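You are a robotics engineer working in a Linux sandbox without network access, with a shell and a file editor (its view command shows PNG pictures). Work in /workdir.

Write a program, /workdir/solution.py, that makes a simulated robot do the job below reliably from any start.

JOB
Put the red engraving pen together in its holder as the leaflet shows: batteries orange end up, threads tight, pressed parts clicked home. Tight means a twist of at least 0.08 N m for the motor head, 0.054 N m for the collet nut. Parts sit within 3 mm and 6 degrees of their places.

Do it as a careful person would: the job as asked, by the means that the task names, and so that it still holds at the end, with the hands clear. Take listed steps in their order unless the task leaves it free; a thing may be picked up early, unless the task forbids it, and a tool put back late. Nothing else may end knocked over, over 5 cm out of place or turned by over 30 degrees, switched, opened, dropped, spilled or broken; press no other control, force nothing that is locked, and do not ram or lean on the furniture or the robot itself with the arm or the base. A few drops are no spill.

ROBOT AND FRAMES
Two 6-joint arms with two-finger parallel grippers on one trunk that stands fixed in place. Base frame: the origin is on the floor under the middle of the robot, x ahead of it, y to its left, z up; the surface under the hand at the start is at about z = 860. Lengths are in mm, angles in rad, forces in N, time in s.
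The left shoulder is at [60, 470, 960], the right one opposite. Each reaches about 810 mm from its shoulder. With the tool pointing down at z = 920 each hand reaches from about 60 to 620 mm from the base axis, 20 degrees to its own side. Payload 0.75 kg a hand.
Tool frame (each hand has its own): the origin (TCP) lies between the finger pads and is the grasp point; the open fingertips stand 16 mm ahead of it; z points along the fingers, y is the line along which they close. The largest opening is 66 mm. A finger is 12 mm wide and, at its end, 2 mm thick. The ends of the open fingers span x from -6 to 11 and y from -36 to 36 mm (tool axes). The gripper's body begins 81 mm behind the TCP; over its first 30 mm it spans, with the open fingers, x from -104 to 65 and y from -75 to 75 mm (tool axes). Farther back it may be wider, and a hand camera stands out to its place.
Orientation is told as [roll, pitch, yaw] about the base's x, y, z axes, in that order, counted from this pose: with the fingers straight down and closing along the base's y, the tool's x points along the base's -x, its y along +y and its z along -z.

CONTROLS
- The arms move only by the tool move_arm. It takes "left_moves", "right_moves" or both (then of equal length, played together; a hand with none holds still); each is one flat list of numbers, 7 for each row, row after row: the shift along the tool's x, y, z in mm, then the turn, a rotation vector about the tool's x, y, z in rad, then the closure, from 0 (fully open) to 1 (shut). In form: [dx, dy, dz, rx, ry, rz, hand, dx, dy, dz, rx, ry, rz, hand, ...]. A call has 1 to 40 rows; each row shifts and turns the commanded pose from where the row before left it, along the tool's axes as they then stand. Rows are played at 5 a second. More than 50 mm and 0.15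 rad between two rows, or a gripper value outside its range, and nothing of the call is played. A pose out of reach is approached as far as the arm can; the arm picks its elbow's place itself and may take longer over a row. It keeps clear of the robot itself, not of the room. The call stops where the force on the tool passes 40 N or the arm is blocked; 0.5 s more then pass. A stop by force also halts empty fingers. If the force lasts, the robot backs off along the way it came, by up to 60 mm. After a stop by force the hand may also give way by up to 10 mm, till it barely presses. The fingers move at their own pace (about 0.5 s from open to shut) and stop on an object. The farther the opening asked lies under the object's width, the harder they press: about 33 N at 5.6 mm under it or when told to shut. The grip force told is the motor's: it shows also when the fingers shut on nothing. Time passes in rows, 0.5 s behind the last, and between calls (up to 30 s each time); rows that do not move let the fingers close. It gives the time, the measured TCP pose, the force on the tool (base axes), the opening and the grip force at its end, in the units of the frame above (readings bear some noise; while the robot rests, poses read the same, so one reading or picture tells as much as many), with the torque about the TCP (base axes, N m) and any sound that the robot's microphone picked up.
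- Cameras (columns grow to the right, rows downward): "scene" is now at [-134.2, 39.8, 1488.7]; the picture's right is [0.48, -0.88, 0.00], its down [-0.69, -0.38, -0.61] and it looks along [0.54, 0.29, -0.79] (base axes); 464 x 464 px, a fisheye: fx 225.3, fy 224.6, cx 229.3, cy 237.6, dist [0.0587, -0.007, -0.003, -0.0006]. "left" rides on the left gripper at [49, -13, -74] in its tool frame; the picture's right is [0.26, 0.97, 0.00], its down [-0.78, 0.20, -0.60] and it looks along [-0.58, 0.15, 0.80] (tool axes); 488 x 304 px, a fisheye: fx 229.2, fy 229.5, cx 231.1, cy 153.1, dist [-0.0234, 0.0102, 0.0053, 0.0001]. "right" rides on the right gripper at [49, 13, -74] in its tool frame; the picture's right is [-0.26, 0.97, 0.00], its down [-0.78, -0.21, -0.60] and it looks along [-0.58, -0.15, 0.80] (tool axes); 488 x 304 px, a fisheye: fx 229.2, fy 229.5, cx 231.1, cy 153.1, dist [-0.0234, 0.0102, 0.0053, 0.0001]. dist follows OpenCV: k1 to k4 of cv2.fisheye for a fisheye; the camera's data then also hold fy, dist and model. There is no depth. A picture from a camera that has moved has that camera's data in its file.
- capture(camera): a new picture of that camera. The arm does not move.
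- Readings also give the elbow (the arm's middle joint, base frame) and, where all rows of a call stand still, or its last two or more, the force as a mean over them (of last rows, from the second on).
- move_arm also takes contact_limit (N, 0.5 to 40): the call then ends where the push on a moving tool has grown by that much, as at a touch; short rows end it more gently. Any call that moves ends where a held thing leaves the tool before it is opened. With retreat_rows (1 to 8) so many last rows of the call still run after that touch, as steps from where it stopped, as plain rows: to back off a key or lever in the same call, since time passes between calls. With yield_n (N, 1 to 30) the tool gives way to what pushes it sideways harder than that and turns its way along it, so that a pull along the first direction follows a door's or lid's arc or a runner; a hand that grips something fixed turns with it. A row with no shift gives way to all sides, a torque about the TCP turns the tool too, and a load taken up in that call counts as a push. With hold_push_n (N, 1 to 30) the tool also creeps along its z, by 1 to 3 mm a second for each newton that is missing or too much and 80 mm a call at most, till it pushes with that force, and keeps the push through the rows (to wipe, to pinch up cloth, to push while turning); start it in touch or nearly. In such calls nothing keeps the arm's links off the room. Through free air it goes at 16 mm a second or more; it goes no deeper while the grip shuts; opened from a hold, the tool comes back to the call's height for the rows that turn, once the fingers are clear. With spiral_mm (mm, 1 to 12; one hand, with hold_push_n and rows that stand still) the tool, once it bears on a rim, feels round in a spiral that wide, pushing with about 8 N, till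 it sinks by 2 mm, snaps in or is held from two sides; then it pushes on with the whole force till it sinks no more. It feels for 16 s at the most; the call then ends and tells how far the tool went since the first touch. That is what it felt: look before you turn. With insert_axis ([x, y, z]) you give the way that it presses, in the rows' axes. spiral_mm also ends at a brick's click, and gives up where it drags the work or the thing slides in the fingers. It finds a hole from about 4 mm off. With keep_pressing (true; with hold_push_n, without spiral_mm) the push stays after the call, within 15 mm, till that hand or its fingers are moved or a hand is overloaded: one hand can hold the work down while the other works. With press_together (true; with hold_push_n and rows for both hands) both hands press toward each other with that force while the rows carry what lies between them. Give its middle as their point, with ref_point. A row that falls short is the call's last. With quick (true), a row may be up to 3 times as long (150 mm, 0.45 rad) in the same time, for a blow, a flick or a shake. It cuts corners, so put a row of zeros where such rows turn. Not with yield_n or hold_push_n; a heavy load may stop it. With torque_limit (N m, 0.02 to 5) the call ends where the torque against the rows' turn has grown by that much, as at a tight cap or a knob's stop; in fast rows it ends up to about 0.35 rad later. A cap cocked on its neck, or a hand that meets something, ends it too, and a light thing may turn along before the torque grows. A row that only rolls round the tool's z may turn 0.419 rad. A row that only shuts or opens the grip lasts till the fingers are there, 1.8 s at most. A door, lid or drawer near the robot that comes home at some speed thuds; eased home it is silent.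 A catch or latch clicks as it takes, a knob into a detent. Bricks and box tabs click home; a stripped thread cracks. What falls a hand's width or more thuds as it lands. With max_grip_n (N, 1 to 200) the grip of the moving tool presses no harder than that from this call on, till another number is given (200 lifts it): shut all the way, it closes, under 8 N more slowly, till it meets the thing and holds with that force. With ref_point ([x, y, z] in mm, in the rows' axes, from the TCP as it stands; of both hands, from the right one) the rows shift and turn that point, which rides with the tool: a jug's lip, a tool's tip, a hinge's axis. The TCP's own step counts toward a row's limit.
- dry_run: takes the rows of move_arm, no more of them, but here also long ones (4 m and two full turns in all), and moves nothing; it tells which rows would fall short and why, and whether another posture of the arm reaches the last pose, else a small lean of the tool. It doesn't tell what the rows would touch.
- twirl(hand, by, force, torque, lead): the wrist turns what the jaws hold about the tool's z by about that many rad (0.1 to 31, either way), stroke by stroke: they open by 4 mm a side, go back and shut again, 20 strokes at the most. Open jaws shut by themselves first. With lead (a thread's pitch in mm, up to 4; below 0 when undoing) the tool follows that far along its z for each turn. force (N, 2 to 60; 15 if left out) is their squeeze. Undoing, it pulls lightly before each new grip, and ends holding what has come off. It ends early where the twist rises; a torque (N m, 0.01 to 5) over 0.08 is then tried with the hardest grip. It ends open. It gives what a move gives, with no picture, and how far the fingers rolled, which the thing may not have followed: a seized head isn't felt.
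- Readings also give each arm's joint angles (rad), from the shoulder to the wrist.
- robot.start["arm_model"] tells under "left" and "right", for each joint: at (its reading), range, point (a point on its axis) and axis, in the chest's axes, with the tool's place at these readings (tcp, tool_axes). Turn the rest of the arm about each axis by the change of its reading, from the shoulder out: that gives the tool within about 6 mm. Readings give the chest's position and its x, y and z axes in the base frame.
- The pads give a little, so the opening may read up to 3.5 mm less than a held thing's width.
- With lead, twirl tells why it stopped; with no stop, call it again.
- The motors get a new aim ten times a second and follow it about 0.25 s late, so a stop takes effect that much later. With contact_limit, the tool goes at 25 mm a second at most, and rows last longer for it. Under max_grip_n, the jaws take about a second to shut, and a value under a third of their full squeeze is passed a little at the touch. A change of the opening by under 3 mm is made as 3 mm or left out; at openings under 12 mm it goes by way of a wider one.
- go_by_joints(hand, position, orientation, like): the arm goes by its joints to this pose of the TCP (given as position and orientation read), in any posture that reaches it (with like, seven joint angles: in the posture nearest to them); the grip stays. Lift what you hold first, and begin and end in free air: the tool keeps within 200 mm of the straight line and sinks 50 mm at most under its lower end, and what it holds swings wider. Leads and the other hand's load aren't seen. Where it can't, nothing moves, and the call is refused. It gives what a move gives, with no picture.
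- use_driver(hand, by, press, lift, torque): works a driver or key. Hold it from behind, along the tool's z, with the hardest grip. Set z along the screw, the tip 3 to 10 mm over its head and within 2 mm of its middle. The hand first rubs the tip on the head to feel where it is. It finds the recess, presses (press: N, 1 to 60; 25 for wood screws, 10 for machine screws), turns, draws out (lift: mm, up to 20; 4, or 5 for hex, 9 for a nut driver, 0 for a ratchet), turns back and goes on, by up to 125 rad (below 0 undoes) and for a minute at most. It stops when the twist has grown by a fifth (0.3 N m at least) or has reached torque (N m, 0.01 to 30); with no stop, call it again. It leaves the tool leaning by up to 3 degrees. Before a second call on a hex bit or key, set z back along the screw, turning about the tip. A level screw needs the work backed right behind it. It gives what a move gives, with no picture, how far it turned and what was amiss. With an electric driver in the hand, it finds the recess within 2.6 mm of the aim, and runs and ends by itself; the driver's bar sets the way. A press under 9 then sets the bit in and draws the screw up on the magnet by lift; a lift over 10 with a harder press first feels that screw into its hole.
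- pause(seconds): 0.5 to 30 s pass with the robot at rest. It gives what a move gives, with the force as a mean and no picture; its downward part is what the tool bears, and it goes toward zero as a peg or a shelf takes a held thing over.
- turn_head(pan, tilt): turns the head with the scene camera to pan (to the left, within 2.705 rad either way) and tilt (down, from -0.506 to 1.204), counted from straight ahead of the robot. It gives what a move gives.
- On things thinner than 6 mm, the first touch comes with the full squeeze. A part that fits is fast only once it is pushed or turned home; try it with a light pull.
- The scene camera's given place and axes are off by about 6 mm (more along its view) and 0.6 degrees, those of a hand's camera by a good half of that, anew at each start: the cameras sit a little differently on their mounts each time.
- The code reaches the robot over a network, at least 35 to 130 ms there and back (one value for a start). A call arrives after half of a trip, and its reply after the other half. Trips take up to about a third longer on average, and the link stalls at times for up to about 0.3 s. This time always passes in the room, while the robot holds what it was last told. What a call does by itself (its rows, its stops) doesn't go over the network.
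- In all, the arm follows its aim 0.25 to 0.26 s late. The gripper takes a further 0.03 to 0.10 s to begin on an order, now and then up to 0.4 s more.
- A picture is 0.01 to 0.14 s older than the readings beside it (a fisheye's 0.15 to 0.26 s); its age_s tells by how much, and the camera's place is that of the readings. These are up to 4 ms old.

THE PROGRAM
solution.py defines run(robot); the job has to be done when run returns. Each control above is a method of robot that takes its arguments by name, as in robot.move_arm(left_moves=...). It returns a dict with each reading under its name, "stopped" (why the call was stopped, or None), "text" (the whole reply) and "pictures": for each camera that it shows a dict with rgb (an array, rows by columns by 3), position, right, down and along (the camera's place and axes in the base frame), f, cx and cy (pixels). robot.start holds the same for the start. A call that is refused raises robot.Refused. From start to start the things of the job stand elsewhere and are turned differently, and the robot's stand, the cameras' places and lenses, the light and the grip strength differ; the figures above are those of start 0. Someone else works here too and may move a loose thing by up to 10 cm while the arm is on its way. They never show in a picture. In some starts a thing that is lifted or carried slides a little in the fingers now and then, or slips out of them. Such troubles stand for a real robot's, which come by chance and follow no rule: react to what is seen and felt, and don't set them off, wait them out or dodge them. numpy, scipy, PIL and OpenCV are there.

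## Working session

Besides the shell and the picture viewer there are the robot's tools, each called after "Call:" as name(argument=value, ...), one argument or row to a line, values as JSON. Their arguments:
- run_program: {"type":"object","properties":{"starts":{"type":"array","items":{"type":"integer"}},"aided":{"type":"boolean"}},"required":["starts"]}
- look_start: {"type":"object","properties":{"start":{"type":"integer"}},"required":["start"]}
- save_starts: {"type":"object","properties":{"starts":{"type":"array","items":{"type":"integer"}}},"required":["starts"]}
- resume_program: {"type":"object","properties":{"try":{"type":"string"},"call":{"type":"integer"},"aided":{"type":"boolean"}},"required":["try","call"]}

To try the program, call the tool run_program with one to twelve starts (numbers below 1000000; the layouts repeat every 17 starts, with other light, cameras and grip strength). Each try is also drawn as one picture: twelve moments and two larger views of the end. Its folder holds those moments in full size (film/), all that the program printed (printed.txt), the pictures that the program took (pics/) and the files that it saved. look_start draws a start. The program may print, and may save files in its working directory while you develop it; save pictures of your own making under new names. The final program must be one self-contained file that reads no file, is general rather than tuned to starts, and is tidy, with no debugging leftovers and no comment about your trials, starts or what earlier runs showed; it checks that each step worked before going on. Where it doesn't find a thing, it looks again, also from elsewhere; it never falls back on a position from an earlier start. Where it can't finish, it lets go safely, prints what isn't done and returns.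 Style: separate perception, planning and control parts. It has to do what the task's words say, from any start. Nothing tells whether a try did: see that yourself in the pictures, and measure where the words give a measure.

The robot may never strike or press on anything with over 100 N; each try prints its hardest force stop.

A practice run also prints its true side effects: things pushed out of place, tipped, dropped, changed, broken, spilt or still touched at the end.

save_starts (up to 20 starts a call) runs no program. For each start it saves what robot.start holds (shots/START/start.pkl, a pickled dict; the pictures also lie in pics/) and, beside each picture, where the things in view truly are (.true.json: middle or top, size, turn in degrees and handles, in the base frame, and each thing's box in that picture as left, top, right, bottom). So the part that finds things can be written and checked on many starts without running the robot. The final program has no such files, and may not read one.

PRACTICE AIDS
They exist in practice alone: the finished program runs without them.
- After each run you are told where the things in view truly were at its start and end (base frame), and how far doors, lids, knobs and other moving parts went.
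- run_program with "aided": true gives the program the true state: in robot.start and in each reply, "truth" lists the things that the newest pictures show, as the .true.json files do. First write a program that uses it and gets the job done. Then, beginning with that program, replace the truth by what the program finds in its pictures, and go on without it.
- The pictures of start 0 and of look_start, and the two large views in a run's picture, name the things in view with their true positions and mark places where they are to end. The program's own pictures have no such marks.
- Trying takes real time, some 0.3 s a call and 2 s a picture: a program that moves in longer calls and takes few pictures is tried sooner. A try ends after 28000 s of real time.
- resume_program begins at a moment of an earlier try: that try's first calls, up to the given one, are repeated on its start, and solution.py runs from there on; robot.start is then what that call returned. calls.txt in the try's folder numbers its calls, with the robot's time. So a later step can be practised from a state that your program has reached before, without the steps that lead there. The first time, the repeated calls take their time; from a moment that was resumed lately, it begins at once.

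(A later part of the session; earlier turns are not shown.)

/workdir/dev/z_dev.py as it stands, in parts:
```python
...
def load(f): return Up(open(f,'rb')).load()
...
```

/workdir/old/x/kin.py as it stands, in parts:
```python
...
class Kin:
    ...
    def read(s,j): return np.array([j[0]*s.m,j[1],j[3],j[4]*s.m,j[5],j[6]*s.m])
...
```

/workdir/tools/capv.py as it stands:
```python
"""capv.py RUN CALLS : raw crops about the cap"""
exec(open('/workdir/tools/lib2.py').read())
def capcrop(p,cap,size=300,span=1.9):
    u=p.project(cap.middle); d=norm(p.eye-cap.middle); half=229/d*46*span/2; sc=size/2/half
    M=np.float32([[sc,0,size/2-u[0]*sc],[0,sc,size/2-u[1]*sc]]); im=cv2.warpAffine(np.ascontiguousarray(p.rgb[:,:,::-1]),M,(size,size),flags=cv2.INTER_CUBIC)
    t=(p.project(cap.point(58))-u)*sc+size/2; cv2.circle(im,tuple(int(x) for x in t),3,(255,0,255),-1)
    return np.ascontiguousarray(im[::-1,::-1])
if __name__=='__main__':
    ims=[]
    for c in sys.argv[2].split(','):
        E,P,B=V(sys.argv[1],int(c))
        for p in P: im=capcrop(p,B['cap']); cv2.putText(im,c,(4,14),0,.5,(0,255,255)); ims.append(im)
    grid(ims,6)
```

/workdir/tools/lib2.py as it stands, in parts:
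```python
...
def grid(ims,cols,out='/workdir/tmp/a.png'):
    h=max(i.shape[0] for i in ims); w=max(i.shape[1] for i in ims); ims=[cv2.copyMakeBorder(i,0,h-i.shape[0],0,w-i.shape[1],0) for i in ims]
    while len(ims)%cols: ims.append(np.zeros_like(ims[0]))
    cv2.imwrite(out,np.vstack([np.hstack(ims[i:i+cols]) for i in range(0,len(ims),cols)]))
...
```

Call:
run_program(
  starts=[61,62,63,64,65,66,67,71,72,73,74,75],
  aided=true,
)

```text
start 61: the program ran to its end; ended at 114 s after 42 calls; force stops 0; side effects: none; picture: runs/053_start61/film.png
truly, at the start (base frame, mm): battery barrel middle [383.0, 134.0, 917.0], turned -90.0 degrees; battery middle [383.0, 189.0, 891.0], turned -90.0 degrees; battery middle [328.0, 189.0, 891.0], turned -90.0 degrees; rubber grip sleeve middle [453.0, -101.0, 872.0], turned 88.0 degrees; motor head middle [380.0, -52.0, 902.0], turned -90.0 degrees; nose ring middle [275.0, 95.0, 873.0], turned -90.0 degrees; yellow-banded burr middle [295.0, -52.0, 893.0], turned -90.0 degrees; collet nut middle [271.0, 152.0, 877.0], turned -90.0 degrees; clear guard cap middle [345.0, -124.0, 879.0], turned -34.0 degrees; assembly holder middle [355.0, 40.0, 890.0], turned -90.0 degrees; pen parts board middle [335.0, 40.0, 872.0], turned -90.0 degrees; polishing cloth middle [335.0, 346.0, 861.0], its own corners [[236.0, 453.0, 861.0], [225.0, 259.0, 861.0], [422.0, 246.0, 862.0], [433.0, 440.0, 862.0]], 100% lying open; engraving pen leaflet middle [332.0, -402.0, 993.0], turned -88.0 degrees; leaf stencil middle [530.0, 135.0, 860.0], turned -92.0 degrees; heart stencil middle [530.0, -135.0, 860.0], turned -94.0 degrees; silver polish tin lid middle [505.0, 350.0, 879.0], turned -90.0 degrees
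truly, at the end (base frame, mm): battery barrel middle [383.0, 134.0, 917.0], turned -90.0 degrees; battery middle [383.0, 189.0, 891.0], turned -90.0 degrees; rubber grip sleeve middle [453.0, -101.0, 872.0], turned 88.0 degrees; motor head middle [380.0, -52.0, 902.0], turned -90.0 degrees; nose ring middle [275.0, 95.0, 873.0], turned -90.0 degrees; yellow-banded burr middle [295.0, -52.0, 893.0], turned -90.0 degrees; clear guard cap middle [345.0, -124.0, 879.0], turned -34.0 degrees; engraving pen leaflet middle [332.0, -402.0, 993.0], turned -88.0 degrees; polishing cloth middle [335.0, 346.0, 861.0], its own corners [[236.0, 453.0, 861.0], [225.0, 259.0, 861.0], [422.0, 246.0, 862.0], [433.0, 440.0, 862.0]], 100% lying open; assembly holder middle [355.0, 40.0, 890.0], turned -90.0 degrees; pen parts board middle [335.0, 40.0, 872.0], turned -90.0 degrees; silver polish tin lid middle [505.0, 350.0, 879.0], turned -90.0 degrees; heart stencil middle [530.0, -135.0, 860.0], turned -94.0 degrees; silver polish tin middle [505.0, 350.0, 870.0], turned -90.0 degrees; star stencil middle [535.0, -270.0, 860.0], turned -87.0 degrees; slate coaster middle [518.0, -440.0, 862.0], turned -92.0 degrees
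truly, parts that move: top left drawer unit drawer slides from 0 (shut) to 475 (open) mm: 0 at the start, 0 to 0 on the way, 0 at the end

start 62: the program ran to its end; ended at 94 s after 39 calls; force stops 0; side effects: none; picture: runs/053_start62/film.png
truly, at the start (base frame, mm): battery barrel middle [483.0, 184.0, 917.0], turned -90.0 degrees; battery middle [483.0, 239.0, 891.0], turned -90.0 degrees; battery middle [428.0, 239.0, 891.0], turned -90.0 degrees; rubber grip sleeve middle [435.0, -41.0, 883.0], turned -43.0 degrees; motor head middle [480.0, -2.0, 902.0], turned -90.0 degrees; nose ring middle [375.0, 145.0, 873.0], turned -90.0 degrees; collet nut middle [371.0, 202.0, 877.0], turned -90.0 degrees; clear guard cap middle [554.0, -67.0, 870.0], turned -118.0 degrees; pen parts board middle [435.0, 90.0, 872.0], turned -90.0 degrees; assembly holder middle [455.0, 90.0, 890.0], turned -90.0 degrees; engraving pen leaflet middle [430.0, -366.0, 993.0], turned -94.0 degrees; polishing cloth middle [435.0, 396.0, 861.0], its own corners [[336.0, 503.0, 861.0], [325.0, 309.0, 861.0], [522.0, 296.0, 862.0], [533.0, 490.0, 862.0]], 100% lying open; heart stencil middle [630.0, -85.0, 860.0], turned -94.0 degrees; leaf stencil middle [630.0, 185.0, 860.0], turned -92.0 degrees; diamond stencil middle [635.0, 50.0, 860.0], turned -88.0 degrees; silver polish tin lid middle [605.0, 400.0, 879.0], turned -90.0 degrees
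truly, at the end (base frame, mm): battery barrel middle [483.0, 184.0, 917.0], turned -90.0 degrees; rubber grip sleeve middle [435.0, -41.0, 883.0], turned -43.0 degrees; motor head middle [480.0, -2.0, 902.0], turned -90.0 degrees; yellow-banded burr middle [395.0, -2.0, 893.0], turned -90.0 degrees; clear guard cap middle [554.0, -67.0, 870.0], turned -118.0 degrees; assembly holder middle [455.0, 90.0, 890.0], turned -90.0 degrees; pen parts board middle [435.0, 90.0, 872.0], turned -90.0 degrees; heart stencil middle [630.0, -85.0, 860.0], turned -94.0 degrees; diamond stencil middle [635.0, 50.0, 860.0], turned -88.0 degrees; star stencil middle [635.0, -220.0, 860.0], turned -87.0 degrees; leaf stencil middle [630.0, 185.0, 860.0], turned -92.0 degrees; top left drawer unit drawer middle [553.0, 185.0, 744.0], slid to 0.0 (shut 0.0, open 475.0); engraving pen leaflet middle [430.0, -366.0, 993.0], turned -94.0 degrees; polishing cloth middle [435.0, 396.0, 861.0], its own corners [[336.0, 503.0, 861.0], [325.0, 309.0, 861.0], [522.0, 296.0, 862.0], [533.0, 490.0, 862.0]], 100% lying open; air plant middle [791.0, 49.0, 1011.0], turned -90.0 degrees; wooden pestle middle [805.0, -82.0, 950.0], turned -85.0 degrees
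truly, parts that move: top left drawer unit drawer slides from 0 (shut) to 475 (open) mm: 0 at the start, 0 to 0 on the way, 0 at the end; second left drawer unit drawer slides from 0 (shut) to 475 (open) mm: 0 at the start, 0 to 0 on the way, 0 at the end

start 63: the program ran to its end; ended at 154 s after 56 calls; force stops 0; side effects: none; picture: runs/053_start63/film.png
truly, at the start (base frame, mm): battery barrel middle [433.0, 184.0, 917.0], turned -90.0 degrees; battery middle [433.0, 239.0, 891.0], turned -90.0 degrees; battery middle [378.0, 239.0, 891.0], turned -90.0 degrees; rubber grip sleeve middle [459.0, -76.0, 883.0], turned 148.0 degrees; motor head middle [430.0, -2.0, 902.0], turned -90.0 degrees; nose ring middle [325.0, 145.0, 873.0], turned -90.0 degrees; yellow-banded burr middle [345.0, -2.0, 893.0], turned -90.0 degrees; collet nut middle [321.0, 202.0, 877.0], turned -90.0 degrees; clear guard cap middle [306.0, -81.0, 878.0], turned 45.0 degrees; pen parts board middle [385.0, 90.0, 872.0], turned -90.0 degrees; assembly holder middle [405.0, 90.0, 890.0], turned -90.0 degrees; polishing cloth middle [385.0, 396.0, 861.0], its own corners [[286.0, 503.0, 861.0], [275.0, 309.0, 861.0], [472.0, 296.0, 862.0], [483.0, 490.0, 862.0]], 100% lying open; leaf stencil middle [580.0, 185.0, 860.0], turned -92.0 degrees; silver polish tin lid middle [555.0, 400.0, 879.0], turned -90.0 degrees; silver polish tin middle [555.0, 400.0, 870.0], turned -90.0 degrees; engraving pen leaflet middle [364.0, -347.0, 993.0], turned -90.0 degrees
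truly, at the end (base frame, mm): battery barrel middle [433.0, 184.0, 917.0], turned -90.0 degrees; battery middle [433.0, 239.0, 891.0], turned -90.0 degrees; battery middle [378.0, 239.0, 891.0], turned -90.0 degrees; rubber grip sleeve middle [459.0, -76.0, 883.0], turned 148.0 degrees; motor head middle [430.0, -2.0, 902.0], turned -90.0 degrees; nose ring middle [325.0, 145.0, 873.0], turned -90.0 degrees; collet nut middle [321.0, 202.0, 877.0], turned -90.0 degrees; clear guard cap middle [306.0, -81.0, 878.0], turned 45.0 degrees; engraving pen leaflet middle [364.0, -347.0, 993.0], turned -90.0 degrees; polishing cloth middle [385.0, 396.0, 861.0], its own corners [[286.0, 503.0, 861.0], [275.0, 309.0, 861.0], [472.0, 296.0, 862.0], [483.0, 490.0, 862.0]], 100% lying open; assembly holder middle [405.0, 90.0, 890.0], turned -90.0 degrees; pen parts board middle [385.0, 90.0, 872.0], turned -90.0 degrees; star stencil middle [585.0, -220.0, 860.0], turned -87.0 degrees; heart stencil middle [580.0, -85.0, 860.0], turned -94.0 degrees; slate coaster middle [568.0, -390.0, 862.0], turned -92.0 degrees; silver polish tin lid middle [555.0, 400.0, 879.0], turned -90.0 degrees
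truly, parts that move: top left drawer unit drawer slides from 0 (shut) to 475 (open) mm: 0 at the start, 0 to 0 on the way, 0 at the end

start 64: the program ran to its end; ended at 104 s after 43 calls; force stops 0; side effects: none; picture: runs/053_start64/film.png
truly, at the start (base frame, mm): battery barrel middle [383.0, 34.0, 917.0], turned -90.0 degrees; battery middle [383.0, 89.0, 891.0], turned -90.0 degrees; battery middle [328.0, 89.0, 891.0], turned -90.0 degrees; rubber grip sleeve middle [456.0, -201.0, 872.0], turned 97.0 degrees; motor head middle [380.0, -152.0, 902.0], turned -90.0 degrees; nose ring middle [275.0, -5.0, 873.0], turned -90.0 degrees; yellow-banded burr middle [295.0, -152.0, 893.0], turned -90.0 degrees; collet nut middle [271.0, 52.0, 877.0], turned -90.0 degrees; clear guard cap middle [321.0, -233.0, 878.0], turned -53.0 degrees; assembly holder middle [355.0, -60.0, 890.0], turned -90.0 degrees; pen parts board middle [335.0, -60.0, 872.0], turned -90.0 degrees; heart stencil middle [530.0, -235.0, 860.0], turned -94.0 degrees; engraving pen leaflet middle [322.0, -509.0, 993.0], turned -90.0 degrees; polishing cloth middle [335.0, 246.0, 861.0], its own corners [[236.0, 353.0, 861.0], [225.0, 159.0, 861.0], [422.0, 146.0, 862.0], [433.0, 340.0, 862.0]], 100% lying open; star stencil middle [535.0, -370.0, 860.0], turned -87.0 degrees; diamond stencil middle [535.0, -100.0, 860.0], turned -88.0 degrees
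truly, at the end (base frame, mm): battery barrel middle [383.0, 34.0, 917.0], turned -90.0 degrees; battery middle [383.0, 89.0, 891.0], turned -90.0 degrees; battery middle [328.0, 89.0, 891.0], turned -90.0 degrees; rubber grip sleeve middle [456.0, -201.0, 872.0], turned 97.0 degrees; motor head middle [380.0, -152.0, 902.0], turned -90.0 degrees; nose ring middle [275.0, -5.0, 873.0], turned -90.0 degrees; yellow-banded burr middle [295.0, -152.0, 893.0], turned -90.0 degrees; clear guard cap middle [321.0, -233.0, 878.0], turned -53.0 degrees; engraving pen leaflet middle [322.0, -509.0, 993.0], turned -90.0 degrees; polishing cloth middle [335.0, 246.0, 861.0], its own corners [[236.0, 353.0, 861.0], [225.0, 159.0, 861.0], [422.0, 146.0, 862.0], [433.0, 340.0, 862.0]], 100% lying open; assembly holder middle [355.0, -60.0, 890.0], turned -90.0 degrees; pen parts board middle [335.0, -60.0, 872.0], turned -90.0 degrees; heart stencil middle [530.0, -235.0, 860.0], turned -94.0 degrees; star stencil middle [535.0, -370.0, 860.0], turned -87.0 degrees; silver polish tin lid middle [505.0, 250.0, 879.0], turned -90.0 degrees; silver polish tin middle [505.0, 250.0, 870.0], turned -90.0 degrees
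truly, parts that move: top left drawer unit drawer slides from 0 (shut) to 475 (open) mm: 0 at the start, 0 to 0 on the way, 0 at the end

start 65: the program ran to its end; ended at 98 s after 38 calls; force stops 0; side effects: none; picture: runs/053_start65/film.png
truly, at the start (base frame, mm): battery barrel middle [433.0, 134.0, 917.0], turned -90.0 degrees; battery middle [433.0, 189.0, 891.0], turned -90.0 degrees; battery middle [378.0, 189.0, 891.0], turned -90.0 degrees; rubber grip sleeve middle [316.0, -91.0, 883.0], turned 90.0 degrees; motor head middle [430.0, -52.0, 902.0], turned -90.0 degrees; nose ring middle [325.0, 95.0, 873.0], turned -90.0 degrees; collet nut middle [321.0, 152.0, 877.0], turned -90.0 degrees; clear guard cap middle [302.0, -131.0, 879.0], turned -97.0 degrees; assembly holder middle [405.0, 40.0, 890.0], turned -90.0 degrees; pen parts board middle [385.0, 40.0, 872.0], turned -90.0 degrees; polishing cloth middle [385.0, 346.0, 861.0], its own corners [[286.0, 453.0, 861.0], [275.0, 259.0, 861.0], [472.0, 246.0, 862.0], [483.0, 440.0, 862.0]], 100% lying open; engraving pen leaflet middle [388.0, -384.0, 993.0], turned -90.0 degrees; heart stencil middle [580.0, -135.0, 860.0], turned -94.0 degrees; silver polish tin lid middle [555.0, 350.0, 879.0], turned -90.0 degrees; leaf stencil middle [580.0, 135.0, 860.0], turned -92.0 degrees; silver polish tin middle [555.0, 350.0, 870.0], turned -90.0 degrees
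truly, at the end (base frame, mm): battery barrel middle [433.0, 134.0, 917.0], turned -90.0 degrees; battery middle [433.0, 189.0, 891.0], turned -90.0 degrees; battery middle [378.0, 189.0, 891.0], turned -90.0 degrees; rubber grip sleeve middle [316.0, -91.0, 883.0], turned 90.0 degrees; motor head middle [430.0, -52.0, 902.0], turned -90.0 degrees; nose ring middle [325.0, 95.0, 873.0], turned -90.0 degrees; yellow-banded burr middle [345.0, -52.0, 893.0], turned -90.0 degrees; collet nut middle [321.0, 152.0, 877.0], turned -90.0 degrees; clear guard cap middle [302.0, -131.0, 879.0], turned -97.0 degrees; engraving pen leaflet middle [388.0, -384.0, 993.0], turned -90.0 degrees; polishing cloth middle [385.0, 346.0, 861.0], its own corners [[286.0, 453.0, 861.0], [275.0, 259.0, 861.0], [472.0, 246.0, 862.0], [483.0, 440.0, 862.0]], 100% lying open; assembly holder middle [405.0, 40.0, 890.0], turned -90.0 degrees; pen parts board middle [385.0, 40.0, 872.0], turned -90.0 degrees; heart stencil middle [580.0, -135.0, 860.0], turned -94.0 degrees; star stencil middle [585.0, -270.0, 860.0], turned -87.0 degrees; slate coaster middle [568.0, -440.0, 862.0], turned -92.0 degrees
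truly, parts that move: top left drawer unit drawer slides from 0 (shut) to 475 (open) mm: 0 at the start, 0 to 0 on the way, 0 at the end

start 66: the program ran to its end; ended at 96 s after 38 calls; force stops 0; side effects: none; picture: runs/053_start66/film.png
truly, at the start (base frame, mm): battery barrel middle [483.0, 84.0, 917.0], turned -90.0 degrees; battery middle [483.0, 139.0, 891.0], turned -90.0 degrees; battery middle [428.0, 139.0, 891.0], turned -90.0 degrees; rubber grip sleeve middle [351.0, -168.0, 883.0], turned -92.0 degrees; motor head middle [480.0, -102.0, 902.0], turned -90.0 degrees; nose ring middle [375.0, 45.0, 873.0], turned -90.0 degrees; collet nut middle [371.0, 102.0, 877.0], turned -90.0 degrees; clear guard cap middle [313.0, -177.0, 870.0], turned -117.0 degrees; pen parts board middle [435.0, -10.0, 872.0], turned -90.0 degrees; assembly holder middle [455.0, -10.0, 890.0], turned -90.0 degrees; polishing cloth middle [435.0, 296.0, 861.0], its own corners [[336.0, 403.0, 861.0], [325.0, 209.0, 861.0], [522.0, 196.0, 862.0], [533.0, 390.0, 862.0]], 100% lying open; engraving pen leaflet middle [425.0, -461.0, 993.0], turned -86.0 degrees; leaf stencil middle [630.0, 85.0, 860.0], turned -92.0 degrees; heart stencil middle [630.0, -185.0, 860.0], turned -94.0 degrees; diamond stencil middle [635.0, -50.0, 860.0], turned -88.0 degrees; top left drawer unit drawer middle [553.0, 85.0, 744.0], slid to 0.0 (shut 0.0, open 475.0)
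truly, at the end (base frame, mm): battery barrel middle [483.0, 84.0, 917.0], turned -90.0 degrees; battery middle [483.0, 139.0, 891.0], turned -90.0 degrees; battery middle [428.0, 139.0, 891.0], turned -90.0 degrees; rubber grip sleeve middle [351.0, -168.0, 883.0], turned -92.0 degrees; motor head middle [480.0, -102.0, 902.0], turned -90.0 degrees; nose ring middle [375.0, 45.0, 873.0], turned -90.0 degrees; yellow-banded burr middle [395.0, -102.0, 893.0], turned -90.0 degrees; collet nut middle [371.0, 102.0, 877.0], turned -90.0 degrees; clear guard cap middle [313.0, -177.0, 870.0], turned -117.0 degrees; assembly holder middle [455.0, -10.0, 890.0], turned -90.0 degrees; engraving pen leaflet middle [425.0, -461.0, 993.0], turned -86.0 degrees; pen parts board middle [435.0, -10.0, 872.0], turned -90.0 degrees; polishing cloth middle [435.0, 296.0, 861.0], its own corners [[336.0, 403.0, 861.0], [325.0, 209.0, 861.0], [522.0, 196.0, 862.0], [533.0, 390.0, 862.0]], 100% lying open; heart stencil middle [630.0, -185.0, 860.0], turned -94.0 degrees; star stencil middle [635.0, -320.0, 860.0], turned -87.0 degrees; diamond stencil middle [635.0, -50.0, 860.0], turned -88.0 degrees
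truly, parts that move: top left drawer unit drawer slides from 0 (shut) to 475 (open) mm: 0 at the start, 0 to 0 on the way, 0 at the end; second left drawer unit drawer slides from 0 (shut) to 475 (open) mm: 0 at the start, 0 to 0 on the way, 0 at the end

start 67: the program ran to its end; ended at 92 s after 37 calls; force stops 0; side effects: none; picture: runs/053_start67/film.png
truly, at the start (base frame, mm): battery barrel middle [433.0, 84.0, 917.0], turned -90.0 degrees; battery middle [433.0, 139.0, 891.0], turned -90.0 degrees; battery middle [378.0, 139.0, 891.0], turned -90.0 degrees; rubber grip sleeve middle [268.0, -189.0, 872.0], turned 106.0 degrees; motor head middle [430.0, -102.0, 902.0], turned -90.0 degrees; nose ring middle [325.0, 45.0, 873.0], turned -90.0 degrees; yellow-banded burr middle [345.0, -102.0, 893.0], turned -90.0 degrees; collet nut middle [321.0, 102.0, 877.0], turned -90.0 degrees; clear guard cap middle [302.0, -141.0, 879.0], turned -89.0 degrees; pen parts board middle [385.0, -10.0, 872.0], turned -90.0 degrees; assembly holder middle [405.0, -10.0, 890.0], turned -90.0 degrees; engraving pen leaflet middle [387.0, -430.0, 993.0], turned -91.0 degrees; polishing cloth middle [385.0, 296.0, 861.0], its own corners [[286.0, 403.0, 861.0], [275.0, 209.0, 861.0], [472.0, 196.0, 862.0], [483.0, 390.0, 862.0]], 100% lying open; heart stencil middle [580.0, -185.0, 860.0], turned -94.0 degrees; diamond stencil middle [585.0, -50.0, 860.0], turned -88.0 degrees; leaf stencil middle [580.0, 85.0, 860.0], turned -92.0 degrees
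truly, at the end (base frame, mm): battery barrel middle [433.0, 84.0, 917.0], turned -90.0 degrees; battery middle [433.0, 139.0, 891.0], turned -90.0 degrees; battery middle [378.0, 139.0, 891.0], turned -90.0 degrees; rubber grip sleeve middle [268.0, -189.0, 872.0], turned 106.0 degrees; motor head middle [430.0, -102.0, 902.0], turned -90.0 degrees; nose ring middle [325.0, 45.0, 873.0], turned -90.0 degrees; yellow-banded burr middle [345.0, -102.0, 893.0], turned -90.0 degrees; collet nut middle [321.0, 102.0, 877.0], turned -90.0 degrees; clear guard cap middle [302.0, -141.0, 879.0], turned -89.0 degrees; engraving pen leaflet middle [387.0, -430.0, 993.0], turned -91.0 degrees; assembly holder middle [405.0, -10.0, 890.0], turned -90.0 degrees; pen parts board middle [385.0, -10.0, 872.0], turned -90.0 degrees; polishing cloth middle [385.0, 296.0, 861.0], its own corners [[286.0, 403.0, 861.0], [275.0, 209.0, 861.0], [472.0, 196.0, 862.0], [483.0, 390.0, 862.0]], 100% lying open; heart stencil middle [580.0, -185.0, 860.0], turned -94.0 degrees; star stencil middle [585.0, -320.0, 860.0], turned -87.0 degrees; diamond stencil middle [585.0, -50.0, 860.0], turned -88.0 degrees
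truly, parts that move: top left drawer unit drawer slides from 0 (shut) to 475 (open) mm: 0 at the start, 0 to 0 on the way, 0 at the end; second left drawer unit drawer slides from 0 (shut) to 475 (open) mm: 0 at the start, 0 to 0 on the way, 0 at the end

start 71: the program ran to its end; ended at 104 s after 42 calls; force stops 0; side effects: none; picture: runs/053_start71/film.png
truly, at the start (base frame, mm): battery barrel middle [483.0, 134.0, 917.0], turned -90.0 degrees; battery middle [483.0, 189.0, 891.0], turned -90.0 degrees; battery middle [428.0, 189.0, 891.0], turned -90.0 degrees; rubber grip sleeve middle [357.0, -128.0, 883.0], turned 121.0 degrees; motor head middle [480.0, -52.0, 902.0], turned -90.0 degrees; nose ring middle [375.0, 95.0, 873.0], turned -90.0 degrees; yellow-banded burr middle [395.0, -52.0, 893.0], turned -90.0 degrees; collet nut middle [371.0, 152.0, 877.0], turned -90.0 degrees; clear guard cap middle [443.0, -98.0, 879.0], turned 99.0 degrees; pen parts board middle [435.0, 40.0, 872.0], turned -90.0 degrees; assembly holder middle [455.0, 40.0, 890.0], turned -90.0 degrees; polishing cloth middle [435.0, 346.0, 861.0], its own corners [[336.0, 453.0, 861.0], [325.0, 259.0, 861.0], [522.0, 246.0, 862.0], [533.0, 440.0, 862.0]], 100% lying open; engraving pen leaflet middle [449.0, -411.0, 993.0], turned -90.0 degrees; leaf stencil middle [630.0, 135.0, 860.0], turned -92.0 degrees; silver polish tin lid middle [605.0, 350.0, 879.0], turned -90.0 degrees; silver polish tin middle [605.0, 350.0, 870.0], turned -90.0 degrees
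truly, at the end (base frame, mm): battery barrel middle [483.0, 134.0, 917.0], turned -90.0 degrees; battery middle [483.0, 189.0, 891.0], turned -90.0 degrees; battery middle [428.0, 189.0, 891.0], turned -90.0 degrees; rubber grip sleeve middle [357.0, -128.0, 883.0], turned 121.0 degrees; motor head middle [480.0, -52.0, 902.0], turned -90.0 degrees; nose ring middle [375.0, 95.0, 873.0], turned -90.0 degrees; yellow-banded burr middle [395.0, -52.0, 893.0], turned -90.0 degrees; collet nut middle [371.0, 152.0, 877.0], turned -90.0 degrees; clear guard cap middle [443.0, -98.0, 879.0], turned 99.0 degrees; engraving pen leaflet middle [449.0, -411.0, 993.0], turned -90.0 degrees; polishing cloth middle [435.0, 346.0, 861.0], its own corners [[336.0, 453.0, 861.0], [325.0, 259.0, 861.0], [522.0, 246.0, 862.0], [533.0, 440.0, 862.0]], 100% lying open; star stencil middle [635.0, -270.0, 860.0], turned -87.0 degrees; assembly holder middle [455.0, 40.0, 890.0], turned -90.0 degrees; heart stencil middle [630.0, -135.0, 860.0], turned -94.0 degrees; pen parts board middle [435.0, 40.0, 872.0], turned -90.0 degrees; slate coaster middle [618.0, -440.0, 862.0], turned -92.0 degrees
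truly, parts that move: top left drawer unit drawer slides from 0 (shut) to 475 (open) mm: 0 at the start, 0 to 0 on the way, 0 at the end; second left drawer unit drawer slides from 0 (shut) to 475 (open) mm: 0 at the start, 0 to 0 on the way, 0 at the end

start 72: the program ran to its end; ended at 99 s after 39 calls; force stops 0; side effects: none; picture: runs/053_start72/film.png
truly, at the start (base frame, mm): battery barrel middle [383.0, 34.0, 917.0], turned -90.0 degrees; battery middle [383.0, 89.0, 891.0], turned -90.0 degrees; battery middle [328.0, 89.0, 891.0], turned -90.0 degrees; rubber grip sleeve middle [454.0, -198.0, 874.0], turned 161.0 degrees; motor head middle [380.0, -152.0, 902.0], turned -90.0 degrees; nose ring middle [275.0, -5.0, 873.0], turned -90.0 degrees; yellow-banded burr middle [295.0, -152.0, 893.0], turned -90.0 degrees; collet nut middle [271.0, 52.0, 877.0], turned -90.0 degrees; clear guard cap middle [205.0, -236.0, 869.0], turned 58.0 degrees; pen parts board middle [335.0, -60.0, 872.0], turned -90.0 degrees; assembly holder middle [355.0, -60.0, 890.0], turned -90.0 degrees; engraving pen leaflet middle [335.0, -470.0, 993.0], turned -93.0 degrees; heart stencil middle [530.0, -235.0, 860.0], turned -94.0 degrees; polishing cloth middle [335.0, 246.0, 861.0], its own corners [[236.0, 353.0, 861.0], [225.0, 159.0, 861.0], [422.0, 146.0, 862.0], [433.0, 340.0, 862.0]], 100% lying open; diamond stencil middle [535.0, -100.0, 860.0], turned -88.0 degrees; star stencil middle [535.0, -370.0, 860.0], turned -87.0 degrees
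truly, at the end (base frame, mm): battery barrel middle [383.0, 34.0, 917.0], turned -90.0 degrees; battery middle [328.0, 89.0, 891.0], turned -90.0 degrees; rubber grip sleeve middle [454.0, -198.0, 874.0], turned 161.0 degrees; motor head middle [380.0, -152.0, 902.0], turned -90.0 degrees; nose ring middle [275.0, -5.0, 873.0], turned -90.0 degrees; yellow-banded burr middle [295.0, -152.0, 893.0], turned -90.0 degrees; collet nut middle [271.0, 52.0, 877.0], turned -90.0 degrees; clear guard cap middle [205.0, -236.0, 869.0], turned 58.0 degrees; engraving pen leaflet middle [335.0, -470.0, 993.0], turned -93.0 degrees; polishing cloth middle [335.0, 246.0, 861.0], its own corners [[236.0, 353.0, 861.0], [225.0, 159.0, 861.0], [422.0, 146.0, 862.0], [433.0, 340.0, 862.0]], 100% lying open; assembly holder middle [355.0, -60.0, 890.0], turned -90.0 degrees; pen parts board middle [335.0, -60.0, 872.0], turned -90.0 degrees; heart stencil middle [530.0, -235.0, 860.0], turned -94.0 degrees; star stencil middle [535.0, -370.0, 860.0], turned -87.0 degrees; silver polish tin lid middle [505.0, 250.0, 879.0], turned -90.0 degrees; silver polish tin middle [505.0, 250.0, 870.0], turned -90.0 degrees
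truly, parts that move: top left drawer unit drawer slides from 0 (shut) to 475 (open) mm: 0 at the start, 0 to 0 on the way, 0 at the end

start 73: the program ran to its end; ended at 96 s after 40 calls; force stops 0; side effects: none; picture: runs/053_start73/film.png
truly, at the start (base frame, mm): battery barrel middle [483.0, -16.0, 917.0], turned -90.0 degrees; battery middle [483.0, 39.0, 891.0], turned -90.0 degrees; battery middle [428.0, 39.0, 891.0], turned -90.0 degrees; rubber grip sleeve middle [459.0, -286.0, 883.0], turned 96.0 degrees; motor head middle [480.0, -202.0, 902.0], turned -90.0 degrees; nose ring middle [375.0, -55.0, 873.0], turned -90.0 degrees; collet nut middle [371.0, 2.0, 877.0], turned -90.0 degrees; clear guard cap middle [372.0, -244.0, 879.0], turned 178.0 degrees; pen parts board middle [435.0, -110.0, 872.0], turned -90.0 degrees; assembly holder middle [455.0, -110.0, 890.0], turned -90.0 degrees; polishing cloth middle [435.0, 196.0, 861.0], its own corners [[336.0, 303.0, 861.0], [325.0, 109.0, 861.0], [522.0, 96.0, 862.0], [533.0, 290.0, 862.0]], 100% lying open; engraving pen leaflet middle [443.0, -559.0, 993.0], turned -91.0 degrees; heart stencil middle [630.0, -285.0, 860.0], turned -94.0 degrees; leaf stencil middle [630.0, -15.0, 860.0], turned -92.0 degrees; diamond stencil middle [635.0, -150.0, 860.0], turned -88.0 degrees; silver polish tin lid middle [605.0, 200.0, 879.0], turned -90.0 degrees
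truly, at the end (base frame, mm): battery barrel middle [483.0, -16.0, 917.0], turned -90.0 degrees; battery middle [483.0, 39.0, 891.0], turned -90.0 degrees; battery middle [428.0, 39.0, 891.0], turned -90.0 degrees; rubber grip sleeve middle [459.0, -286.0, 883.0], turned 96.0 degrees; motor head middle [480.0, -202.0, 902.0], turned -90.0 degrees; nose ring middle [375.0, -55.0, 873.0], turned -90.0 degrees; yellow-banded burr middle [395.0, -202.0, 893.0], turned -90.0 degrees; collet nut middle [378.0, -27.0, 877.0], turned -87.0 degrees; clear guard cap middle [372.0, -244.0, 879.0], turned 90.0 degrees; assembly holder middle [455.0, -110.0, 890.0], turned -90.0 degrees; pen parts board middle [435.0, -110.0, 872.0], turned -90.0 degrees; engraving pen leaflet middle [443.0, -559.0, 993.0], turned -91.0 degrees; heart stencil middle [630.0, -285.0, 860.0], turned -94.0 degrees; star stencil middle [635.0, -420.0, 860.0], turned -87.0 degrees; diamond stencil middle [635.0, -150.0, 860.0], turned -88.0 degrees; polishing cloth middle [435.0, 196.0, 861.0], its own corners [[336.0, 303.0, 861.0], [325.0, 109.0, 861.0], [522.0, 96.0, 862.0], [533.0, 290.0, 862.0]], 100% lying open
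truly, parts that move: top left drawer unit drawer slides from 0 (shut) to 475 (open) mm: 0 at the start, 0 to 0 on the way, 0 at the end; second left drawer unit drawer slides from 0 (shut) to 475 (open) mm: 0 at the start, 0 to 0 on the way, 0 at the end

start 74: the program ran to its end; ended at 102 s after 39 calls; force stops 0; side effects: none; picture: runs/053_start74/film.png
truly, at the start (base frame, mm): battery barrel middle [383.0, 34.0, 917.0], turned -90.0 degrees; battery middle [383.0, 89.0, 891.0], turned -90.0 degrees; battery middle [328.0, 89.0, 891.0], turned -90.0 degrees; rubber grip sleeve middle [338.0, -229.0, 883.0], turned 145.0 degrees; motor head middle [380.0, -152.0, 902.0], turned -90.0 degrees; nose ring middle [275.0, -5.0, 873.0], turned -90.0 degrees; collet nut middle [271.0, 52.0, 877.0], turned -90.0 degrees; clear guard cap middle [223.0, -217.0, 870.0], turned 92.0 degrees; assembly holder middle [355.0, -60.0, 890.0], turned -90.0 degrees; pen parts board middle [335.0, -60.0, 872.0], turned -90.0 degrees; polishing cloth middle [335.0, 246.0, 861.0], its own corners [[236.0, 353.0, 861.0], [225.0, 159.0, 861.0], [422.0, 146.0, 862.0], [433.0, 340.0, 862.0]], 100% lying open; heart stencil middle [530.0, -235.0, 860.0], turned -94.0 degrees; leaf stencil middle [530.0, 35.0, 860.0], turned -92.0 degrees; diamond stencil middle [535.0, -100.0, 860.0], turned -88.0 degrees; engraving pen leaflet middle [324.0, -505.0, 993.0], turned -91.0 degrees; silver polish tin lid middle [505.0, 250.0, 879.0], turned -90.0 degrees
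truly, at the end (base frame, mm): battery barrel middle [383.0, 34.0, 917.0], turned -90.0 degrees; battery middle [383.0, 89.0, 891.0], turned -90.0 degrees; battery middle [328.0, 89.0, 891.0], turned -90.0 degrees; rubber grip sleeve middle [338.0, -229.0, 883.0], turned 145.0 degrees; motor head middle [380.0, -152.0, 902.0], turned -90.0 degrees; nose ring middle [275.0, -5.0, 873.0], turned -90.0 degrees; yellow-banded burr middle [295.0, -152.0, 893.0], turned -90.0 degrees; collet nut middle [271.0, 52.0, 877.0], turned -90.0 degrees; clear guard cap middle [223.0, -217.0, 870.0], turned 92.0 degrees; polishing cloth middle [335.0, 246.0, 861.0], its own corners [[236.0, 353.0, 861.0], [225.0, 159.0, 861.0], [422.0, 146.0, 862.0], [433.0, 340.0, 862.0]], 100% lying open; engraving pen leaflet middle [324.0, -505.0, 993.0], turned -91.0 degrees; assembly holder middle [355.0, -60.0, 890.0], turned -90.0 degrees; pen parts board middle [335.0, -60.0, 872.0], turned -90.0 degrees; heart stencil middle [530.0, -235.0, 860.0], turned -94.0 degrees; silver polish tin lid middle [505.0, 250.0, 879.0], turned -90.0 degrees; silver polish tin middle [505.0, 250.0, 870.0], turned -90.0 degrees
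truly, parts that move: top left drawer unit drawer slides from 0 (shut) to 475 (open) mm: 0 at the start, 0 to 0 on the way, 0 at the end; second left drawer unit drawer slides from 0 (shut) to 475 (open) mm: 0 at the start, 0 to 0 on the way, 0 at the end

start 75: the program ran to its end; ended at 95 s after 38 calls; force stops 0; side effects: none; picture: runs/053_start75/film.png
truly, at the start (base frame, mm): battery barrel middle [433.0, 134.0, 917.0], turned -90.0 degrees; battery middle [433.0, 189.0, 891.0], turned -90.0 degrees; battery middle [378.0, 189.0, 891.0], turned -90.0 degrees; rubber grip sleeve middle [430.0, -113.0, 883.0], turned -90.0 degrees; motor head middle [430.0, -52.0, 902.0], turned -90.0 degrees; nose ring middle [325.0, 95.0, 873.0], turned -90.0 degrees; collet nut middle [321.0, 152.0, 877.0], turned -90.0 degrees; clear guard cap middle [268.0, -131.0, 870.0], turned 79.0 degrees; assembly holder middle [405.0, 40.0, 890.0], turned -90.0 degrees; pen parts board middle [385.0, 40.0, 872.0], turned -90.0 degrees; engraving pen leaflet middle [397.0, -396.0, 993.0], turned -88.0 degrees; polishing cloth middle [385.0, 346.0, 861.0], its own corners [[286.0, 453.0, 861.0], [275.0, 259.0, 861.0], [472.0, 246.0, 862.0], [483.0, 440.0, 862.0]], 100% lying open; heart stencil middle [580.0, -135.0, 860.0], turned -94.0 degrees; diamond stencil middle [585.0, 0.0, 860.0], turned -88.0 degrees; leaf stencil middle [580.0, 135.0, 860.0], turned -92.0 degrees; star stencil middle [585.0, -270.0, 860.0], turned -87.0 degrees
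truly, at the end (base frame, mm): battery barrel middle [433.0, 134.0, 917.0], turned -90.0 degrees; battery middle [433.0, 189.0, 891.0], turned -90.0 degrees; battery middle [378.0, 189.0, 891.0], turned -90.0 degrees; rubber grip sleeve middle [430.0, -113.0, 883.0], turned -90.0 degrees; motor head middle [430.0, -52.0, 902.0], turned -90.0 degrees; nose ring middle [325.0, 95.0, 873.0], turned -90.0 degrees; yellow-banded burr middle [345.0, -52.0, 893.0], turned -90.0 degrees; collet nut middle [312.0, 181.0, 877.0], turned -95.0 degrees; clear guard cap middle [268.0, -131.0, 870.0], turned 79.0 degrees; engraving pen leaflet middle [397.0, -396.0, 993.0], turned -88.0 degrees; assembly holder middle [405.0, 40.0, 890.0], turned -90.0 degrees; pen parts board middle [385.0, 40.0, 872.0], turned -90.0 degrees; polishing cloth middle [385.0, 346.0, 861.0], its own corners [[286.0, 453.0, 861.0], [275.0, 259.0, 861.0], [472.0, 246.0, 862.0], [483.0, 440.0, 862.0]], 100% lying open; heart stencil middle [580.0, -135.0, 860.0], turned -94.0 degrees; star stencil middle [585.0, -270.0, 860.0], turned -87.0 degrees; diamond stencil middle [585.0, 0.0, 860.0], turned -88.0 degrees
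truly, parts that move: top left drawer unit drawer slides from 0 (shut) to 475 (open) mm: 0 at the start, 0 to 0 on the way, 0 at the end
```

```bash
cd /workdir; for s in 61 62 63 64 65 66 67 71 72 73 74 75; do echo "$s: $(./pr 53_$s | grep -E 'orient|find (cap|sl)|TROUBLE|LOST' | cut -d' ' -f2- | sed 's/find //; s/edge /e/; s/ cpu.*//' | tr '\n' '|')"; done; OMP_NUM_THREADS=1 python - <<'E'
exec(open('tools/capv.py').read().split("if __name__")[0])
ims=[]
for s in (61,62,63,64,65,66,67,71,72,73,74,75):
    J,seen,more,t=load(f'runs/053_start{s}/close.pkl'); cap=J.place.things['cap']
    for p in [x for n,x in seen if n=='cap'][-1][:2]+more[1:2]:
        im=capcrop(p,cap,200,1.7); cv2.putText(im,str(s),(4,14),0,.5,(0,0,255)); ims.append(im)
grid(ims,9)
E
```

```text
61: sleeve 0.21 e0.36 rel[117.4 -140.1 12.9] t90 h180|sleeve 0.23 e0.36 rel[110.3 -140.2 13.8] t6 h145|cap 0.13 e0.17 rel[9.8 -165. 19. ] t90 h-36|cap 0.20 e0.17 rel[10. -164.3 20.1] t91 h-32|orient SWAP lead 0.00->0.01 h149|
62: sleeve 0.33 e0.34 rel[-0.6 -130. 23. ] t0 h-21|sleeve 0.53 e0.61 rel[-0.2 -130.3 22.3] t1 h-2|cap 0.17 e0.21 rel[119.3 -158. 10. ] t90 h144|cap 0.21 e0.25 rel[120.1 -157.7 8.7] t90 h150|orient SWAP lead 0.00->0.01 h-29|
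63: sleeve 0.34 e0.33 rel[72.5 -165. 23. ] t0 h-21|sleeve 0.57 e0.66 rel[74. -165.9 22.1] t1 h-15|cap 0.15 e0.23 rel[162.5 -265. 10. ] t90 h-168|cap 0.14 e0.21 rel[165.6 -261. 9.9] t90 h178|cap 0.18 e0.20 rel[-80. -170. 19.] t90 h132|cap 0.24 e0.26 rel[-79.2 -170.3 18.6] t89 h135|orient keep lead 0.00->0.06 h135|
64: sleeve 0.28 e0.22 rel[119. -140.8 14. ] t0 h155|sleeve 0.46 e0.52 rel[120.7 -140.9 11.9] t90 h-173|cap 0.25 e0.21 rel[-16.2 -172.4 19. ] t90 h36|cap 0.29 e0.29 rel[-15.2 -172.7 18.2] t90 h37|orient keep lead 0.00->0.00 h36|
65: sleeve 0.20 e0.25 rel[-68.2 -129.6 23. ] t0 h-131|sleeve 0.52 e0.61 rel[-68.4 -129.8 22.9] t0 h27|cap 0.26 e0.24 rel[-83.4 -172. 19. ] t90 h-96|cap 0.24 e0.26 rel[-84. -169.8 18. ] t92 h85|orient SWAP lead 0.00->0.01 h-97|
66: sleeve 0.28 e0.39 rel[-84.3 -157.9 23. ] t0 h-21|sleeve 0.57 e0.66 rel[-84.4 -157.8 23. ] t0 h78|cap 0.29 e0.25 rel[-121.8 -165.5 10. ] t90 h60|cap 0.30 e0.31 rel[-121.9 -165.9 10.1] t90 h62|orient SWAP lead 0.00->0.00 h-118|
67: sleeve 0.23 e0.22 rel[-118. -177.2 12.9] t90 h-168|sleeve 0.40 e0.56 rel[-117.8 -177.4 12.8] t90 h-165|cap 0.23 e0.17 rel[-85.4 -132.3 19. ] t90 h-84|cap 0.27 e0.27 rel[-85.2 -130. 18.3] t91 h90|orient keep lead 0.00->0.03 h90|
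71: sleeve 0.36 e0.44 rel[-78.7 -167. 23. ] t0 h51|sleeve 0.57 e0.67 rel[-78.5 -167. 22.8] t0 h19|cap 0.23 e0.17 rel[6.5 -137.5 19. ] t90 h-84|cap 0.16 e0.15 rel[4. -135.6 19.5] t90 h92|orient SWAP lead 0.00->0.05 h-90|
72: sleeve 0.41 e0.35 rel[120. -137.5 14. ] t0 h-138|sleeve 0.52 e0.60 rel[119.8 -137.5 14. ] t0 h-172|cap 0.19 e0.21 rel[-130. -175. 10.] t90 h-36|cap 0.27 e0.27 rel[-129.7 -174.9 9.9] t90 h-32|orient keep lead 0.00->0.08 h-31|
73: sleeve 0.24 e0.25 rel[25.1 -175. 23. ] t0 h-131|sleeve 0.50 e0.58 rel[25.2 -175.1 22.4] t0 h-5|cap 0.25 e0.18 rel[-67.4 -132.6 19. ] t90 h180|cap 0.23 e0.21 rel[-62.7 -132.8 18.7] t91 h-2|orient keep lead 0.00->0.02 h-2|
74: sleeve 0.28 e0.30 rel[2.9 -167.5 23. ] t0 h-21|sleeve 0.52 e0.60 rel[3.5 -168. 21.6] t1 h-12|cap 0.16 e0.20 rel[-112.1 -155.3 10. ] t90 h96|cap 0.23 e0.27 rel[-111.8 -153.8 9.5] t91 h90|orient SWAP lead 0.00->0.06 h-89|
75: sleeve 0.58 e0.51 rel[44.6 -152.6 23. ] t0 h155|sleeve 0.56 e0.65 rel[44.9 -152.8 23.1] t1 h-169|cap 0.25 e0.22 rel[-117.9 -169.7 10. ] t90 h-108|cap 0.35 e0.37 rel[-117.1 -169.6 9.4] t90 h-101|orient keep lead 0.00->0.04 h-101|
```

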